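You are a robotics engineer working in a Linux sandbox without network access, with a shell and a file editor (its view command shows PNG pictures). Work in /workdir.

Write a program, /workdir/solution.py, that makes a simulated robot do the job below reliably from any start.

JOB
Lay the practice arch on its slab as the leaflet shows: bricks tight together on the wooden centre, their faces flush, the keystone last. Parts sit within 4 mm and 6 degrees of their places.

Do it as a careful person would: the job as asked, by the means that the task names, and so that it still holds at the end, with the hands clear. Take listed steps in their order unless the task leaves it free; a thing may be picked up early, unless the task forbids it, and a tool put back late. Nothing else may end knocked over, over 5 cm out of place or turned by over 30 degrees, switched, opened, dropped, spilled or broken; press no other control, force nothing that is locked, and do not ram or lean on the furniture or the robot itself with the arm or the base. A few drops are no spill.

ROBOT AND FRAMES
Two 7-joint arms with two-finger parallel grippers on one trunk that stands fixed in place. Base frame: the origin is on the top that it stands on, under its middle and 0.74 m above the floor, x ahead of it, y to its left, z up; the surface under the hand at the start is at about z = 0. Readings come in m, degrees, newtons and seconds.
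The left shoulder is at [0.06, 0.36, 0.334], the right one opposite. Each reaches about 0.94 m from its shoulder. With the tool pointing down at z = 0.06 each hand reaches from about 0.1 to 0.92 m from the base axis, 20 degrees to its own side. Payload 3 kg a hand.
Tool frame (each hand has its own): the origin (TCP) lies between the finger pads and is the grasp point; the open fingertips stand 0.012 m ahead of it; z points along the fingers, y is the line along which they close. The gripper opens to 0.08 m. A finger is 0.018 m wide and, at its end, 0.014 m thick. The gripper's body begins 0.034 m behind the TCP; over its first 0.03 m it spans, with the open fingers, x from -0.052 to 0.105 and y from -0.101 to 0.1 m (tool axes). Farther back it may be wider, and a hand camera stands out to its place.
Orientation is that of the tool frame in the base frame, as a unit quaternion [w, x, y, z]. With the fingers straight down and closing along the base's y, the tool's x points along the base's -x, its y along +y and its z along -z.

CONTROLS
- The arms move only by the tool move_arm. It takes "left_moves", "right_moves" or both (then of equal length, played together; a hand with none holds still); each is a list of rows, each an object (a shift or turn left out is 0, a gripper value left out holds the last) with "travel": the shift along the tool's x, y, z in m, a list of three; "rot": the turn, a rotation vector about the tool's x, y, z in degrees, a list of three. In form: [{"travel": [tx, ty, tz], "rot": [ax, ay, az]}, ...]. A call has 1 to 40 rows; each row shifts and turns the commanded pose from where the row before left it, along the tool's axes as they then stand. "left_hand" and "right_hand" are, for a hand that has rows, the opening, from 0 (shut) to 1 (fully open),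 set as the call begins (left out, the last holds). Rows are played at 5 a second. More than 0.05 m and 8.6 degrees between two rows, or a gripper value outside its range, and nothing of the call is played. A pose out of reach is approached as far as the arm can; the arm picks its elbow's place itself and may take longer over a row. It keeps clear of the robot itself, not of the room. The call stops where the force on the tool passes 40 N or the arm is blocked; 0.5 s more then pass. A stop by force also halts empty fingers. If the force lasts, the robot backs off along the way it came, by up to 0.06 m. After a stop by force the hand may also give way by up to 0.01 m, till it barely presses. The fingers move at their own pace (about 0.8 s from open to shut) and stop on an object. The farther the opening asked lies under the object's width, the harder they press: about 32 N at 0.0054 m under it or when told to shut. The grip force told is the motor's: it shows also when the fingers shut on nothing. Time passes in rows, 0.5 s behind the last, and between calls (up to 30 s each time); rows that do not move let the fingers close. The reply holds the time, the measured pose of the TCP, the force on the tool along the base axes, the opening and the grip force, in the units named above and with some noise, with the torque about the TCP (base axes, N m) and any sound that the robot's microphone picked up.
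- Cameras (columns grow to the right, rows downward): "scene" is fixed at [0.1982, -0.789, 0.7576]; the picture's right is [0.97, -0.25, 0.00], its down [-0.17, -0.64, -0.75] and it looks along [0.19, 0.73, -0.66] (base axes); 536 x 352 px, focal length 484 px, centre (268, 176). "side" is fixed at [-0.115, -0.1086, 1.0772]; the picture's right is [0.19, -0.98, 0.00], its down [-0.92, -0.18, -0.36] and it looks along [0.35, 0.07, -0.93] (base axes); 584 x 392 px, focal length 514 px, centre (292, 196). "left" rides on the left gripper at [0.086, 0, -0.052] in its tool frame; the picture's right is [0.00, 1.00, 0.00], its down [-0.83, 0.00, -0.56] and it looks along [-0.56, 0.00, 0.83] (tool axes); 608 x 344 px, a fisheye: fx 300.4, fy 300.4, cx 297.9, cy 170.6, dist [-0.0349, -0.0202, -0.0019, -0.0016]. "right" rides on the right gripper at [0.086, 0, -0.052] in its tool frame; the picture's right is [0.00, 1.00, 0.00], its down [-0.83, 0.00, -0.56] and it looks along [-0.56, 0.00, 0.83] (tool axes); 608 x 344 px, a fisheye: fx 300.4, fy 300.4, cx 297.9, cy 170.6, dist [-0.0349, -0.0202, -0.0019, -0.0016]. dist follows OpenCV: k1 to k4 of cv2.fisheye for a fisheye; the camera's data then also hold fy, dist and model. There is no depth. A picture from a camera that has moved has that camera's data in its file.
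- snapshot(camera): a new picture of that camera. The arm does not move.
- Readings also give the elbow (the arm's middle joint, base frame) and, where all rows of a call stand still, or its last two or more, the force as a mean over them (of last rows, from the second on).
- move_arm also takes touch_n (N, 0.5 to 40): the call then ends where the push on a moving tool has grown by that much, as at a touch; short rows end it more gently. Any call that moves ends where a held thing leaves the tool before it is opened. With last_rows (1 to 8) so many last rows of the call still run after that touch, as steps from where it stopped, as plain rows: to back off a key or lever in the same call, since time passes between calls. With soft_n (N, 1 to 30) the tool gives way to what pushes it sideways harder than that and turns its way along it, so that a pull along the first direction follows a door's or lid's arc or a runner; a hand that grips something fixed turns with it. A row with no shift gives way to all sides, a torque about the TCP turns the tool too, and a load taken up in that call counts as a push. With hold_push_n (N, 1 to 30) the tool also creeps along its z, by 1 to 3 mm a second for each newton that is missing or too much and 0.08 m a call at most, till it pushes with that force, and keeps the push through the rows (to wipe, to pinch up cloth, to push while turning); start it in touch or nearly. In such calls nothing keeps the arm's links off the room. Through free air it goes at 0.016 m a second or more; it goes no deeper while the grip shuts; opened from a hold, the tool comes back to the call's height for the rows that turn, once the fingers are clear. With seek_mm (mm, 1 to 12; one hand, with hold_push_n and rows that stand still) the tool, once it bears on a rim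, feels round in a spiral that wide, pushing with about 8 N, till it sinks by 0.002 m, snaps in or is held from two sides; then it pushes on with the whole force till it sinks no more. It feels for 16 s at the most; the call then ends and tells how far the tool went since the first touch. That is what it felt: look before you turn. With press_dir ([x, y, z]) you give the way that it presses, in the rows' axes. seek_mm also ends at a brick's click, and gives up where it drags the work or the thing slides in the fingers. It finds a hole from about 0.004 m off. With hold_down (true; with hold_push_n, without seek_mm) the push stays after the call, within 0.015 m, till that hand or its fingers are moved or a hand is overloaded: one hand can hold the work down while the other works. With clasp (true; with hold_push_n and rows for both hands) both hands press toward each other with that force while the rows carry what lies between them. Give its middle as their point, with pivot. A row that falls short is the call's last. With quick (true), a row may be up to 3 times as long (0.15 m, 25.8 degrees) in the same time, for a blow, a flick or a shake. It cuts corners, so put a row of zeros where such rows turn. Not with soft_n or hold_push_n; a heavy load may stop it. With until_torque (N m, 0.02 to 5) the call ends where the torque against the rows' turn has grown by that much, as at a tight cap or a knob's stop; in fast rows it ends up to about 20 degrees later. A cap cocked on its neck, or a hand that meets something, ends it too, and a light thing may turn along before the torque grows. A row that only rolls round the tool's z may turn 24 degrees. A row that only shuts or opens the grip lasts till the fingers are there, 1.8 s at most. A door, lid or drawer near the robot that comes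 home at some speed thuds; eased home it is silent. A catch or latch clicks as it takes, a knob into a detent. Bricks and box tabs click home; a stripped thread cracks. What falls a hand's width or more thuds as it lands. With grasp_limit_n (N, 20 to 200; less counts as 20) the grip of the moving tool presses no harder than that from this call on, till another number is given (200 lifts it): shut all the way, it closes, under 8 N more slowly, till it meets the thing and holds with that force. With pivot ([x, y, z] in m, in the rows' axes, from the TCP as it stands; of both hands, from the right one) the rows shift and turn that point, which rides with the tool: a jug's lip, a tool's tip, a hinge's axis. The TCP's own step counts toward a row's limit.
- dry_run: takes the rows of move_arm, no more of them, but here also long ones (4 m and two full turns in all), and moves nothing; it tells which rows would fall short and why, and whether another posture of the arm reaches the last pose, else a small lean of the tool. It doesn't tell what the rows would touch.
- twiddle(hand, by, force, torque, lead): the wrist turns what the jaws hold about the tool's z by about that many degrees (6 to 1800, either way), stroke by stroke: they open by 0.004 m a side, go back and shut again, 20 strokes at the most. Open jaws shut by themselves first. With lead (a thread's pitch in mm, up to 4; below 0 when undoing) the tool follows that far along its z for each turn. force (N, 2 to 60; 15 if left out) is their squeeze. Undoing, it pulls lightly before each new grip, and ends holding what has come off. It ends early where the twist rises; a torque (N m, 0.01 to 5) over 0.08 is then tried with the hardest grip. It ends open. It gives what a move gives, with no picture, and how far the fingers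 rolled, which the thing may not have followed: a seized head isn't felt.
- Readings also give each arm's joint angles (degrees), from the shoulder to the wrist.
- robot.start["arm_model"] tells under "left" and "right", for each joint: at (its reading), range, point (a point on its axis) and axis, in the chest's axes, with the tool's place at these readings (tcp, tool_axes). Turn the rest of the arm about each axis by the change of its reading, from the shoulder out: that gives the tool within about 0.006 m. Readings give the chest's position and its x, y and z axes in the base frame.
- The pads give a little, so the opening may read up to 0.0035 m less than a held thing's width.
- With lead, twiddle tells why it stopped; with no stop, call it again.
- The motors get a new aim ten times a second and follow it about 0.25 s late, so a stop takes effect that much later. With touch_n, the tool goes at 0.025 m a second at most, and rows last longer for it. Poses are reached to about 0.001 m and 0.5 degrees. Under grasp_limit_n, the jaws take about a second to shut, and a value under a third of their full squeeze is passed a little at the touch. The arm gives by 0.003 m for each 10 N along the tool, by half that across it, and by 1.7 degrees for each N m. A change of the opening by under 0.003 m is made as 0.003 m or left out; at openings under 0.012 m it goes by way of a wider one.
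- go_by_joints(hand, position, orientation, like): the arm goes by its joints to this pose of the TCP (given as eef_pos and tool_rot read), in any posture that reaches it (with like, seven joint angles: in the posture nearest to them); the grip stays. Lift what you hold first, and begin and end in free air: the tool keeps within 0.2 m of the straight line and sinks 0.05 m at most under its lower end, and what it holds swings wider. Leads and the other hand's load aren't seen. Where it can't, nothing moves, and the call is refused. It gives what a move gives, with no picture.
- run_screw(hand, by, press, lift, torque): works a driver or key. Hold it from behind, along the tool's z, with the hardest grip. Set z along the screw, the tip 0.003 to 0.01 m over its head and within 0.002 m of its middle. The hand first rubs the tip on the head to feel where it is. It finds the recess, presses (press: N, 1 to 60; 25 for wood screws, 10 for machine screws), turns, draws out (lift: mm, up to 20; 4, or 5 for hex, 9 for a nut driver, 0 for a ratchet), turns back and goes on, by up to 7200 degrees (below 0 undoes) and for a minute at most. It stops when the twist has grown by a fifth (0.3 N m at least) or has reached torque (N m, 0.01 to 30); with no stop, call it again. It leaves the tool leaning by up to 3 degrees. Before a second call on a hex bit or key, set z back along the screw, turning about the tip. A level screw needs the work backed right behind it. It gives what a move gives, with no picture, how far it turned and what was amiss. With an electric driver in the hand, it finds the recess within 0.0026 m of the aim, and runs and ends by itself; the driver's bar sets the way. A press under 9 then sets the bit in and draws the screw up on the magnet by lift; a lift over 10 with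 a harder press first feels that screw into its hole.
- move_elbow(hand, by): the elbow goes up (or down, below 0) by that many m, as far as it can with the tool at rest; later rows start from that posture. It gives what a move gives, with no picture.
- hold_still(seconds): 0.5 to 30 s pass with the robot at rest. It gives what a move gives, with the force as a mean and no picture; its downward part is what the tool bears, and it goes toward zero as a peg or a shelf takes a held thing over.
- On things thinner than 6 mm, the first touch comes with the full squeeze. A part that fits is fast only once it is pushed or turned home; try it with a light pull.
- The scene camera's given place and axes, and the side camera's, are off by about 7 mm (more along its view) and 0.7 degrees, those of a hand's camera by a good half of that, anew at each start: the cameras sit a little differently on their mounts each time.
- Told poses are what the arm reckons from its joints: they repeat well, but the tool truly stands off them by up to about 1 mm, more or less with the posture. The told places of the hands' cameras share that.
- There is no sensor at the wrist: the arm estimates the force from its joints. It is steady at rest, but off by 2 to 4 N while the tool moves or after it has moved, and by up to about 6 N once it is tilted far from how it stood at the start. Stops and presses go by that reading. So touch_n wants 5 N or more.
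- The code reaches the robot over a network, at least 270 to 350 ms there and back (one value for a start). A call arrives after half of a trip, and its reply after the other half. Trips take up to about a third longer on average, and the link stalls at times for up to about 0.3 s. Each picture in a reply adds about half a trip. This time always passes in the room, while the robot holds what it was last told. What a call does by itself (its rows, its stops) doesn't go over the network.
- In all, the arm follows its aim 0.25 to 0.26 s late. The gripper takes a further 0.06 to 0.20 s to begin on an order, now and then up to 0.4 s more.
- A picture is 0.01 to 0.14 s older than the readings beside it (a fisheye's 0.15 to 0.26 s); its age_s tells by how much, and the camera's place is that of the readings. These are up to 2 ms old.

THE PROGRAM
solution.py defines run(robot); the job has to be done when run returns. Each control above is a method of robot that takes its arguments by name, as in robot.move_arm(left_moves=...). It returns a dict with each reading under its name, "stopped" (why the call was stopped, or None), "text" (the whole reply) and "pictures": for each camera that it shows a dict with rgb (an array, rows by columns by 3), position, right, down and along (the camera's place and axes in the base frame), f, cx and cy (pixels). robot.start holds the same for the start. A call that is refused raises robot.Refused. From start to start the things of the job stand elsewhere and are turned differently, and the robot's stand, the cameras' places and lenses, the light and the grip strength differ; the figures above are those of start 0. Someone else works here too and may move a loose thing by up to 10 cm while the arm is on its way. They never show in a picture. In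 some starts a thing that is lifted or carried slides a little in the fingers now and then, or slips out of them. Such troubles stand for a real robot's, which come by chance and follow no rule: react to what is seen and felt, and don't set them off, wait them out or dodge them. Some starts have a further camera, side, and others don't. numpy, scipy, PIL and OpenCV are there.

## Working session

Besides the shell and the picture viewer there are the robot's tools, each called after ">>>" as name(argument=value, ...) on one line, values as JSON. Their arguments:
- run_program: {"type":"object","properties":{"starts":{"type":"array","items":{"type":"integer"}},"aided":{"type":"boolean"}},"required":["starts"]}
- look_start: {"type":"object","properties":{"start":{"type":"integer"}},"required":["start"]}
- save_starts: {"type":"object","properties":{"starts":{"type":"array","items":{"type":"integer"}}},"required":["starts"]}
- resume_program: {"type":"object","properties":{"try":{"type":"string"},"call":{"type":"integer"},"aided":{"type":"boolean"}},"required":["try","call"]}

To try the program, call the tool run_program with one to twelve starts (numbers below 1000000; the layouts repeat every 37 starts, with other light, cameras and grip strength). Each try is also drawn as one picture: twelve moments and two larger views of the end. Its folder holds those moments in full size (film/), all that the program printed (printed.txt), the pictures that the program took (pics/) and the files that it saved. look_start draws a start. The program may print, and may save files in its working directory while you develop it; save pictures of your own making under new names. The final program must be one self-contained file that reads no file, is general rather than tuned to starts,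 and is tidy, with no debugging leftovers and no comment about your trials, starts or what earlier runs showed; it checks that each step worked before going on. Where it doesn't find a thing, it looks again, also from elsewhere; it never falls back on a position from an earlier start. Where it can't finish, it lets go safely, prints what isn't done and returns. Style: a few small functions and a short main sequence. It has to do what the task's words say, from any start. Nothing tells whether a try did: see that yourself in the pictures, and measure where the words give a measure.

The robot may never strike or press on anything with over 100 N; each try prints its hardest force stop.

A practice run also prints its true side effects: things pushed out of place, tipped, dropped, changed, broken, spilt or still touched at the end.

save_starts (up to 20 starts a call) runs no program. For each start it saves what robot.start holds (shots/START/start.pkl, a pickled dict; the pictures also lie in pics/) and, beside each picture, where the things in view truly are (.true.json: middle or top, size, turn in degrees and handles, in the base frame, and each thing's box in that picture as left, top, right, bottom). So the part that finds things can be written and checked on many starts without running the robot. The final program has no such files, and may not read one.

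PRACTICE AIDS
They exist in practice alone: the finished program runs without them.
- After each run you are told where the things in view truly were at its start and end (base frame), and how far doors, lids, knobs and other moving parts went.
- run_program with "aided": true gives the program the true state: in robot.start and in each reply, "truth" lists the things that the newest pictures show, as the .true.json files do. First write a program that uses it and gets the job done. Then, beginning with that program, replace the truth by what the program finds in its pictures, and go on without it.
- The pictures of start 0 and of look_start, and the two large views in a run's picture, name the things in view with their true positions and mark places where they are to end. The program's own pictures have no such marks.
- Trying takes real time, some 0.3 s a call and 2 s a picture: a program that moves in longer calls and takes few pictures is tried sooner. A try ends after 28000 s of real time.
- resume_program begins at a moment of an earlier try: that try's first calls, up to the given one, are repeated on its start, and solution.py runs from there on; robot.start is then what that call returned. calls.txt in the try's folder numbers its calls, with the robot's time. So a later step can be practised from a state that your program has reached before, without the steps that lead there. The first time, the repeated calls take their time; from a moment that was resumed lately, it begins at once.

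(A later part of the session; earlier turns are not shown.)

```bash
cd /workdir; cat src/a_geometry.py src/d_plan.py
```

```text
"""Lays the practice arch on its slab: centre, piers, skewbacks, bricks in pairs, keystone.

Things are modelled as convex solids and located by fitting their edges to pictures from the
hand cameras. Lengths are in metres, angles in degrees, poses are 4 x 4 matrices.
"""
import contextlib
import functools
import heapq
import itertools
from collections import Counter, namedtuple

import cv2
import numpy as np
from numpy.linalg import inv, norm
from scipy.linalg import block_diag
from scipy.ndimage import maximum_filter
from scipy.spatial import ConvexHull
from scipy.spatial.transform import Rotation

MM = 0.001


# ---------------------------------------------------------------- poses and shapes

def frame(x=0.0, y=0.0, z=0.0, yaw=0.0, pitch=0.0, roll=0.0):
    pose = np.eye(4)
    pose[:3, :3] = Rotation.from_euler("ZYX", [yaw, pitch, roll], degrees=True).as_matrix()
    pose[:3, 3] = x, y, z
    return pose


def apply(pose, points):
    return points @ pose[:3, :3].T + pose[:3, 3]


def apply_each(poses, points):
    return points @ poses[:, :3, :3].swapaxes(1, 2) + poses[:, None, :3, 3]


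def nudged(pose, step):
    """The pose after a shift and a turn (radians), both along its own axes."""
    change = frame(*step[:3])
    change[:3, :3] = Rotation.from_rotvec(step[3:]).as_matrix()
    return pose @ change


def step_to(pose, other):
    """The step with which nudged() leads from one pose to the other."""
    change = inv(pose) @ other
    return np.r_[change[:3, 3], Rotation.from_matrix(change[:3, :3]).as_rotvec()]


def apart(pose, other):
    """Distance and angle between two poses."""
    step = step_to(pose, other)
    return norm(step[:3]), np.degrees(norm(step[3:]))


def alike(pose, other, angle=14):
    trace = (pose[:3, :3] * other[:3, :3]).sum()
    return norm(pose[:3, 3] - other[:3, 3]) < 0.03 and trace > 1 + 2 * np.cos(np.radians(angle))


def unit(vectors):
    return vectors / (norm(vectors, axis=-1, keepdims=True) + 1e-12)


def prism(outline, y0, y1):
    return np.array([(x, y, z) for y in (y0, y1) for x, z in outline]) * MM


def block(x0, x1, y0, y1, z0, z1):
    return prism([(x0, z0), (x1, z0), (x1, z1), (x0, z1)], y0, y1)


def ring(x, radius, z, count=16):
    angle = np.arange(count) * 2 * np.pi / count
    return np.c_[x + radius * np.cos(angle), radius * np.sin(angle), np.full(count, z)] * MM


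class Shape:
    """Convex solids with points along their edges, each with its direction and two face normals."""

    def __init__(self, solids, rims=(), spacing=3 * MM):
        self.corners, self.planes, edges = np.vstack(solids), [], []
        for corners in solids:
            hull = ConvexHull(corners)
            self.planes.append(np.unique(hull.equations.round(7), axis=0))
            for i, k in np.ndindex(hull.neighbors.shape):
                j = hull.neighbors[i, k]
                first, second = hull.equations[[i, j], :3]
                if j > i and first @ second < 1 - 1e-6:
                    edges.append((*corners[np.delete(hull.simplices[i], k)], first, second))
        for rim, normal in rims:
            edges += [(a, b, normal, normal) for a, b in zip(rim, np.roll(rim, 1, 0))]
        samples = []
        for a, b, first, second in edges:
            count = max(1, round(norm(b - a) / spacing))
            samples += [(a + (b - a) * (i + 0.5) / count, unit(b - a), first, second) for i in range(count)]
        self.points, self.along, self.first, self.second = np.array(samples).transpose(1, 0, 2)
        bend = (self.first * self.second).sum(1)
        self.rim = bend > 1 - 1e-9
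        self.rounded = (bend > 0.9) & ~self.rim
        self.groove = (bend > 0.95) & ~self.rim  # shows only from close by
        self.probes = np.vstack([self.points, self.corners, *(corners.mean(0) for corners in solids)])
        self.middle = (self.corners.min(0) + self.corners.max(0)) / 2
        self.radius = norm(self.corners - self.middle, axis=1).max()

    def gaps(self, points):
        """For each point a lower bound of its distance, which is negative inside."""
        return np.min([(planes[:, :3] @ points.T + planes[:, 3:]).max(0) for planes in self.planes], 0)

    def distance(self, points):
        """A lower bound of the distance to the nearest of the points, up to 3 cm."""
        points = points[np.square(points - self.middle) @ np.ones(3) < (self.radius + 0.03) ** 2]
        return self.gaps(points).min(initial=0.03) if len(points) else 0.03

    def hides(self, points, eye):
        hidden = np.zeros(len(points), bool)
        for planes in self.planes:
            rate = (eye - points) @ planes[:, :3].T + 1e-15
            reach = -(points @ planes[:, :3].T + planes[:, 3] + 0.4 * MM) / rate
            hidden |= np.where(rate < 0, reach, 0).max(1, initial=0) < np.where(rate > 0, reach, 1).min(1, initial=1)
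        return hidden


def brick_shape(outline, hole=False):
    top = max(z for _, z in outline)
    rims = [(ring(19, 6, top), (0, 0, 1)), (ring(19, 6, 0), (0, 0, -1))] if hole else []
    return Shape([prism(outline, -22.85, 22.85)], rims)


def slab_shape():
    solids = [block(-171.8, 171.8, -54.6, 54.6, 0, 26.4)]
    for s in (1, -1):
        end_plate = block(s * 161.2, s * 166.4, -19.5, 19.5, 26.4, 82.5)
        rail = block(-59.8, 59.8, s * 26.6, s * 30.6, 26.4, 32.8)
        pin = np.vstack([ring(s * 140, 5.1, 26.4), ring(s * 140, 5.1, 85.3), ring(s * 140, 3.4, 89.2)])
        solids += [end_plate, rail, pin]
    return Shape(solids, spacing=4 * MM)


@functools.cache
def finger_shape(width_mm):
    outlines = [(0, 12), (14, 12), (16, -8), (0, -8)], [(0, -8), (16, -8), (27, -26), (27, -36), (0, -36)]
    return Shape([np.array([(x, s * (width_mm / 2 + y), z) for x in (-10.5, 10.5) for y, z in outline]) * MM
                  for s in (1, -1) for outline in outlines])


HAND = Shape([
    prism([(-19, -34), (19, -34), (32, -90), (32, -112), (-32, -112), (-32, -90)], -102, 102),
    block(-52, -20, -18, 18, -85, -45),
    prism([(78, -43), (108, -43), (108, -78), (25, -110), (25, -90)], -13, 13),
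    block(-40, 40, 0, 90, -150, -110),
    np.vstack([ring(0, 47, -100, 10), ring(0, 47, -260, 10)]),
], spacing=5 * MM)
CAMERA = frame(0.086, 0, -0.052, pitch=-34) @ frame(yaw=90)
DOWN = frame(pitch=180)

WEDGE = 90 / 7
CROWN = [(115.8 * np.sin(a), 115.8 * np.cos(a) - 48) for a in np.radians(WEDGE * np.arange(-2.5, 3))]
SHAPES = {
    "slab": slab_shape(),
    "leaflet": Shape([prism([(-96, 4), (53, 266), (54, 265), (-95, 3)], -210, 210)], spacing=8 * MM),
    "stand": Shape([prism([(-98, 0), (53, 267), (100, 0)], -211, 211)], spacing=8 * MM),
    "wall": Shape([block(110, 300, -1200, 1200, 0, 1000)], spacing=1),
    "pillar": Shape([np.vstack([ring(0, 72, 0, 12), ring(0, 72, 400, 12)])], spacing=0.04),
    "centre": brick_shape([(-80.15, 0), (80.15, 0), (-80.15, 35.1), (80.15, 35.1)] + CROWN),
    "pier": brick_shape([(-38.8, 0), (38.8, 0), (38.8, 34), (-38.8, 34)], hole=True),
    "skewback": brick_shape([(-38.6, 0), (38.6, 0), (38.6, 38.5), (0, 38.5)], hole=True),
    "brick": brick_shape([(-12.8, 0), (12.8, 0), (19.05, 55), (-19.05, 55)]),
    "keystone": brick_shape([(-12.8, 0), (12.8, 0), (20.85, 71), (-20.85, 71)]),
}
TWINS = {  # the turns after which a thing looks the same
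    **dict.fromkeys(("slab", "centre", "brick", "keystone"), [frame(), frame(yaw=180)]),
    "pier": [frame(), frame(z=0.034, roll=180)], "skewback": [frame()], "leaflet": [frame()],
}
PINNED, VOUSSOIRS = ("pier", "skewback"), ("brick", "keystone")
HUES = {  # log(red / green), log(green / blue)
    "slab": (0.04, 0.07), "leaflet": (0.04, 0.08), "centre": (0.28, 0.38), "pier": (0.2, 0.21),
    "skewback": (0.18, 0.33), "brick": (0.65, 0.32), "keystone": (0.04, 0.08),
}


def lying(kind, pitch, roll):
    """The pose of a part that is tipped that way and lies on the table over the origin."""
    pose = frame(pitch=pitch, roll=roll)
    corners = apply(pose, SHAPES[kind].corners)
    return frame(*-(corners.min(0) + corners.max(0))[:2] / 2, -corners[:, 2].min()) @ pose


RESTS = {kind: [lying(kind, *tip) for tip in [(0, 0), *tips]] for kind, tips in {  # ever farther from upright
    "slab": [], "centre": [(90, 0), (180, 0), (0, 90)], "pier": [(90, 0), (-90, 0), (0, 90)],
    "skewback": [(90, 0), (180, 0), (0, 90), (0, -90), (-135, 0)],
    "brick": [(83.5, 0), (0, 90), (180, 0)], "keystone": [(83.5, 0), (0, 90), (180, 0)],
}.items()}
RESTS["leaflet"] = [np.eye(4)]

BED = frame(z=0.0268)
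PLACES = {  # (kind, number counted from the middle) -> pose in the slab's frame
    ("centre", 0): BED,
    **{(kind, side): BED @ frame(yaw=90 - 90 * side) @ frame(0.121, 0, z)
       for kind, z in (("pier", 0), ("skewback", 0.034)) for side in (1, -1)},
    **{("brick" if number else "keystone", number): BED @ frame(z=-0.048, pitch=number * WEDGE) @ frame(z=0.1152)
       for number in (3, -3, 2, -2, 1, -1, 0)},
}
STEPS = [list(step) for _, step in itertools.groupby(PLACES, lambda place: (place[0], abs(place[1])))]


class Thing:
    def __init__(self, kind, pose, place=None):
        self.kind, self.shape, self.pose, self.place = kind, SHAPES[kind], pose, place
        self.riders = []  # what has been laid on it
        self.askew, self.lays = False, 0

    @property
    def middle(self):
        return apply(self.pose, self.shape.middle)

    @property
    def loose(self):
        return self.kind in ("centre", *PINNED, *VOUSSOIRS) and not self.place

    @property
    def rest(self):
        """Which of its rests it has; one past the last if it does not lie flat on the table."""
        for number, rest in enumerate(RESTS[self.kind]):
            for pose in self.pose @ TWINS[self.kind]:
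                if pose[2, :3] @ rest[2, :3] > 0.997 and abs(apply(pose, self.shape.corners)[:, 2].min()) < 4 * MM:
                    return number
        return len(RESTS[self.kind])

    @property
    def leaning(self):
        return self.rest == len(RESTS[self.kind])

    def move_to(self, pose):
        for rider in self.riders:
            rider.pose = pose @ inv(self.pose) @ rider.pose
        self.pose = pose

    def off(self, pose):
        """How far its middle is from where it would be at that pose, and by what angle it is turned."""
        return norm(apply(pose, self.shape.middle) - self.middle), apart(pose, self.pose)[1]


def clearance(shape, pose, things):
    """How near a shape at that pose comes to the things, up to 3 cm; negative if they overlap."""
    gaps = [0.03]
    for thing in things:
        if norm(apply(pose, shape.middle) - thing.middle) < shape.radius + thing.shape.radius + 0.03:
            into = inv(thing.pose) @ pose
            gaps.append(thing.shape.distance(apply(into, shape.probes)))
            gaps.append(shape.distance(apply(inv(into), thing.shape.probes)))
    return min(gaps)


def distances(things, points, within):
    """For each point a lower bound of its distance to the things, which is close if it is within the given length."""
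    least = np.full(points.shape[:-1], np.inf)
    for thing in things:
        bound = norm(points - thing.middle, axis=-1) - thing.shape.radius
        near = bound < within
        bound[near] = np.maximum(bound[near], thing.shape.gaps(apply(inv(thing.pose), points[near])))
        least = np.minimum(least, bound)
    return least


# ---------------------------------------------------------------- planning

# Approach and grasp are tool poses in the part's frame, before and after the fingers have drawn it straight.
# A plan without a place sets the part down on the table, or pushes it along if its grasp lies beside the part.
Plan = namedtuple("Plan", "cost arm part approach grasp goal place")
GRIP_POINTS = {  # x and z of where the pads go for laying, in mm, the best first
    "centre": [(0, 50), (0, 59)], "pier": [(4, 27), (4, 31)], "skewback": [(10, 26), (10, 33), (22, 33)],
    "brick": [(0, 40), (0, 49)], "keystone": [(0, 54), (0, 64)],
}
SKEWS = [(0, frame())] + [(cost, frame(**{axis: sign * angle})) for sign in (1, -1) for cost, axis, angle in [
    (3, "roll", 8), (5, "yaw", 15), (7, "roll", 15), (10, "yaw", 25), (14, "roll", 22), (18, "yaw", 35)]]
PUSHES = [(abs(roll) / 10, frame(pitch=pitch, roll=roll) @ frame(yaw=yaw) @ DOWN)  # tool poses for a push along x
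          for roll in range(-45, 46, 15) for pitch in (0, -25, -45) for yaw in range(0, 360, 30)]
LIFT = {"centre": 0.04, "pier": 0.076, "skewback": 0.045, "brick": 0.062, "keystone": 0.062}  # frees it from its place


@functools.cache
def laying_grasps(kind):
    """Grasps that hold a part by its two flat faces and leave its bed free, each with a cost."""
    return [(2 * min(rank, 1) + (pitch / 30) ** 2, frame(x * MM, 0, z * MM, pitch=pitch) @ frame(yaw=yaw) @ DOWN)
            for rank, (x, z) in enumerate(GRIP_POINTS[kind]) for pitch in range(-56, 57, 8) for yaw in (0, 180)]


@functools.cache
def all_grasps(kind):
    """Grasps by any two faces that are about parallel, each with a cost."""
    shape, grasps = SHAPES[kind], []
    normals, offsets = shape.planes[0][:, :3], shape.planes[0][:, 3]
    pad = np.array([(0, 0, 0), (4, 0, 0), (-4, 0, 0), (0, 0, 4), (0, 0, -4)]) * MM
    for turn, x, z in itertools.product([frame(), frame(yaw=90), frame(roll=90)], range(-24, 25, 8), range(-24, 25, 8)):
        spot = frame(*shape.points.mean(0)) @ turn @ frame(x * MM, 0, z * MM)
        depths, rates = -(apply(spot, pad) @ normals.T + offsets), normals @ spot[:3, 1]
        ahead, behind = (np.min(depths / np.maximum(sign * rates, 1e-9), axis=1) for sign in (1, -1))
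        if depths.min() > 0 and max(np.ptp(ahead), np.ptp(behind)) < 1.3 * MM and ahead[0] + behind[0] < 0.073:
            cost = (x * x + z * z) / 400 + (turn[1, 1] < 0.5)
            grasps += [(cost, spot @ frame(y=(ahead[0] - behind[0]) / 2, pitch=pitch) @ frame(yaw=yaw) @ DOWN)
                       for pitch in range(0, 360, 10) for yaw in (0, 180)]
    return grasps


def opening(arm, part, tool):
    """How far the fingers open, in mm, to pass the part; for a push, which comes beside it, they stay shut."""
    if part is not arm.load and part.shape.distance(tool[None, :3, 3]) > 0.005:
        return 0
    x, y, z = apply(inv(tool), part.shape.points).T
    return min(80, round(2 * abs(y[(abs(x) < 0.03) & (z < 0.014)]).max(initial=0) / MM + 8))


def lifted(kind, pose, place):
    """The pose of a part that has been drawn out of its place, or lifted off the table."""
    return pose @ frame(z=LIFT[kind]) if place else frame(z=0.05) @ pose


def taking(plan):
    return plan.part.pose, plan.approach, plan.part.place


def leaving(plan):
    return plan.goal, plan.grasp, plan.place


def halfway(plan):
    return (plan.part.pose + plan.goal) / 2, plan.grasp, None


def passage(kind, pose, grasp, place):
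    """The tool's poses at a part that it takes or leaves: standing off, in to the part, and with that lifted."""
    return [pose @ grasp @ frame(z=-back) for back in (0.1, 0.06, 0.03, 0)] + [lifted(kind, pose, place) @ grasp]


def over_table(tools):
    """How far hand and fingers stay over the table."""
    corners = np.vstack([HAND.corners, finger_shape(54).corners])
    return (tools[..., 2, :3] @ corners.T).min(-1) + tools[..., 2, 3] - 1.5 * MM


def crowding(arm, part, pose, grasp, place, scene):
    """A cost for how narrowly arm and hand pass things as they take or leave the part at that pose."""
    poses, others = passage(part.kind, pose, grasp, place), [t for t in scene if t is not part]
    fingers = finger_shape(opening(arm, part, grasp))
    body = min(apply(poses[3], HAND.corners)[:, 2].min(), clearance(HAND, poses[3], [Thing(part.kind, pose)]))
    tips = apply(poses[3], fingers.corners)[:, 2].min()
    if arm.has_failed(poses[0]) or arm.has_failed(poses[4]) or (
            pose is not part.pose and clearance(part.shape, pose, [t for t in others if t.loose]) < 0):
        return np.inf
    for tool in poses[3::-1] + poses[4:]:
        body, tips = min(body, clearance(HAND, tool, others)), min(tips, clearance(fingers, tool, others))
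        if body < 2 * MM or tips < 0:
            return np.inf
    return max(0, 3 - body / 0.005) ** 2 + max(0, 2 - tips / 0.002) ** 2 + arm.easiest(poses, scene)[0] / 2


def within_reach(plans, end, scene, limit):
    """A rough sieve: the plans that keep the hand out of things at that end, and the arm's strain under the limit."""
    for arm, part in dict.fromkeys((plan.arm, plan.part) for plan in plans):
        own = [plan for plan in plans if plan.arm is arm and plan.part is part]
        others = [t for t in scene if t is not part]
        tools, numbers = np.unique([np.matmul(*end(plan)[:2]) for plan in own], axis=0, return_inverse=True)
        costs = np.where((tools[:, 2, 2] < -0.42) & (over_table(tools) > 0), 6 * (1 + tools[:, 2, 2]), np.inf)
        for batch in np.array_split(np.flatnonzero(costs < limit), len(tools) // 300 + 1):
            free = distances(others, apply_each(tools[batch], HAND.probes[::9]), 2 * MM).min(-1) >= 2 * MM
            costs[batch[~free]] = np.inf
            costs[batch[free]] += arm.strain(arm.postures(tools[batch[free]])).min(-1) / 2
        totals = costs[numbers.ravel()] + [plan.cost for plan in own]
        yield from (plan._replace(cost=total) for plan, total in zip(own, totals) if total < limit)


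def ranked(plans, ends, scene, limit):
    """Those of the plans that stay under the limit with reach and room at these ends counted in, the cheapest first."""
    for end in ends:
        plans = list(within_reach(plans, end, scene, limit))
    heap, known = sorted((plan.cost, number, 0, plan) for number, plan in enumerate(plans)), {}
    while heap and heap[0][0] < limit:
        cost, number, passed, plan = heapq.heappop(heap)
        if passed == len(ends):
            yield plan._replace(cost=cost)
            continue
        pose, grasp, place = ends[passed](plan)
        key = plan.arm, (pose @ grasp).tobytes()
        if key not in known:
            known[key] = crowding(plan.arm, plan.part, pose, grasp, place, scene)
        heapq.heappush(heap, (cost + known[key], number, passed + 1, plan))


def holds(site, part, grasps, limit):
    """Plans, still without a goal, to take the part with one of the grasps or to keep hold of it."""
    if arm := site.holder:
        return [Plan(0, arm, part, arm.grasp, twin @ arm.grasp, None, None) for twin in TWINS[part.kind]]
    approaches = ((cost, grasp, twin @ grasp) for twin in TWINS[part.kind] for cost, grasp in grasps)
    return [Plan(cost + extra, arm, part, approach @ skew, grasp, None, None)
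            for cost, grasp, approach in approaches if part.pose[2] @ approach[:, 2] < -0.3
            for extra, skew in (SKEWS[:1] if part.place else SKEWS) if cost + extra < limit for arm in site.arms]


def layings(site, parts, places, limit):
    """Plans that take one of the parts straight to one of the places."""
    goals = {place: site.slab.pose @ PLACES[place] for place in places}
    plans = [plan._replace(goal=goals[place], place=place) for part in parts for place in places
             for plan in holds(site, part, laying_grasps(part.kind), limit) if abs(plan.grasp[1, 1]) > 0.9]
    return ranked(plans, [leaving] if site.holder else [leaving, taking], site.scene, limit)


def free_poses(site, part, rest):
    """Poses in which the part could rest among the things on the table, each with a cost."""
    others = [t for t in site.scene if t is not part]
    for x, y in itertools.product(*(np.arange(a, b, 0.05) for a, b in zip(*site.bounds))):
        if (site.area @ (x, y, 1)).max() < -0.03 and clearance(part.shape, frame(x, y) @ rest, others) > -0.02:
            for yaw in range(0, 360, 40):
                pose = frame(x, y, 0, yaw) @ rest
                room = clearance(part.shape, pose, others)
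                if room > 0.01:
                    yield 100 * (0.03 - room) + 2 * norm(pose[:2, 3] - part.middle[:2]), pose


def shiftings(site, part, rests, limit):
    """Plans that set the part down on a free spot in one of the rests; a few for each of some different grasps."""
    for rest in rests:
        grasps = [(cost, grasp) for cost, grasp in all_grasps(part.kind)
                  if rest[2] @ grasp[:, 2] < -0.42 and over_table(rest @ grasp) > 0]
        goals, taken = None, []
        for take in ranked(holds(site, part, grasps, limit), [] if site.holder else [taking], site.scene, limit):
            if not any(arm is take.arm and alike(grasp, take.approach, 25) for arm, grasp in taken):
                goals = goals or list(free_poses(site, part, rest))
                plans = [take._replace(cost=take.cost + cost, goal=goal) for cost, goal in goals]
                yield from itertools.islice(ranked(plans, [leaving], site.scene, limit), 0, 18, 3)
                taken.append((take.arm, take.approach))
            if len(taken) == 6:
                break


def rightings(site, part, limit):
    return shiftings(site, part, RESTS[part.kind][:part.rest], limit)


def pushings(site, part, limit):
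    """Plans that push the part by one of its sides, squarely or at a slant; one for each spot that it can get to."""
    others, (low, high) = [t for t in site.scene if t is not part], site.bounds
    room = min(0.005, clearance(part.shape, part.pose, others) - 0.001)
    sides = [plane for plane in part.shape.planes[0] @ inv(part.pose) if abs(plane[2]) < 0.3]
    for slant, side in itertools.product((0, 30, -30), sides):
        contact = part.middle[:2] - unit(side[:2]) * (side @ (*part.middle, 1))
        way = frame(*contact, 0.024, yaw=np.degrees(np.arctan2(-side[1], -side[0])) + slant)
        before, against = (inv(part.pose) @ way @ frame(-gap) for gap in (0.034, 0.013))
        for length in np.arange(0.02, 0.15, 0.02):
            goal = frame(*way[:2, 0] * length) @ part.pose
            if clearance(part.shape, goal, others) < room or min(*goal[:2, 3] - low, *high - goal[:2, 3]) < -0.01:
                break
            if length > 0.03:
                plans = [Plan(cost + abs(slant) / 10, arm, part, before @ tool, against @ tool, goal, None)
                         for cost, tool in PUSHES for arm in site.arms]
                yield from itertools.islice(ranked(plans, [taking, halfway, leaving], site.scene, limit), 1)


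def openings(site, part, limit):
    """The pushes that get the part farthest into the open for their cost."""
    others = [t for t in site.scene if t is not part]
    def merit(plan):
        return 150 * min(distances(others, apply(plan.goal, part.shape.middle[None]), 0.12)[0], 0.12) - plan.cost
    return heapq.nlargest(12, pushings(site, part, limit), key=merit)


def takings(site, part, limit):
    return ranked(holds(site, part, all_grasps(part.kind), limit), [taking], site.scene, limit)


def leads_to(plan, search, *arguments):
    """Whether the search finds something once the plan's part is at its goal."""
    before, plan.part.pose = plan.part.pose, plan.goal
    found = any(search(*arguments))
    plan.part.pose = before
    return found


def advances(site, part, places, limit):
    yield from layings(site, [part], places, limit)
    yield from rightings(site, part, limit)


def ways(site, parts, places, limit):
    """Plans that lay one of the parts, else right it, else shift it to where it can be laid or righted."""
    yield from layings(site, parts, places, limit)
    for part in parts:
        plans = rightings(site, part, limit)
        yield from (plan for plan in plans if leads_to(plan, advances, site, part, places, limit))
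    for part in parts:
        yield from rightings(site, part, limit)
    for part in parts:
        plans = shiftings(site, part, RESTS[part.kind][part.rest:part.rest + 1], limit)
        yield from (plan for plan in plans if leads_to(plan, advances, site, part, places, limit))


def hinders(kind, pose, plan):
    """Whether such a thing at that pose would be in the way of the plan."""
    costs = ([crowding(plan.arm, plan.part, *end(plan), things) for things in ([], [Thing(kind, pose)])]
             for end in ([taking, leaving] if plan.place else [taking]))
    return any(beside > alone + 2 for alone, beside in costs)


def clearings(site, part, places, limit):
    """Plans that move other parts out of the way of the best plan that there would be for this one without them."""
    scene, others = site.scene, [t for t in site.scene if t.loose and t is not part]
    site.scene = [t for t in scene if t not in others]
    wish = next(ways(site, [part], places, limit), None)
    site.scene = scene
    for other in others:
        if wish and hinders(other.kind, other.pose, wish):
            rests = RESTS[other.kind][:other.rest + 1]
            plans = itertools.chain(shiftings(site, other, rests, limit), pushings(site, other, limit))
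            yield from (plan for plan in plans if not hinders(other.kind, plan.goal, wish))


def plans_for(site, parts, places):
    """Ways to get on, roomy ones first: with one of the parts, else by clearing its way or pushing it into the open.

    What is in the hand comes first, then what has fallen on or against the slab, or was laid too early.
    """
    laid = [site.slab, *site.slab.riders]
    strays = [t for t in site.scene if t.loose and t.leaning and clearance(t.shape, t.pose, laid) < 0.01]
    strays += [t for t in laid if t.kind == "keystone" and t.place not in places]
    for part, limit in itertools.product([site.holder.load] if site.holder else strays, (20, 45)):
        yield from advances(site, part, places if part in parts else [], limit)
    if site.holder:
        return
    loose = [part for part in parts if part.loose]
    for limit in (20, 45):
        yield from ways(site, parts, places, limit)
        for part in loose:
            yield from clearings(site, part, places, limit)
            if not any(takings(site, part, limit - 8)):
                plans = openings(site, part, limit)
                yield from (plan for plan in plans if leads_to(plan, takings, site, part, limit - 8))
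    for part in loose + strays:
        yield from openings(site, part, 45)
```

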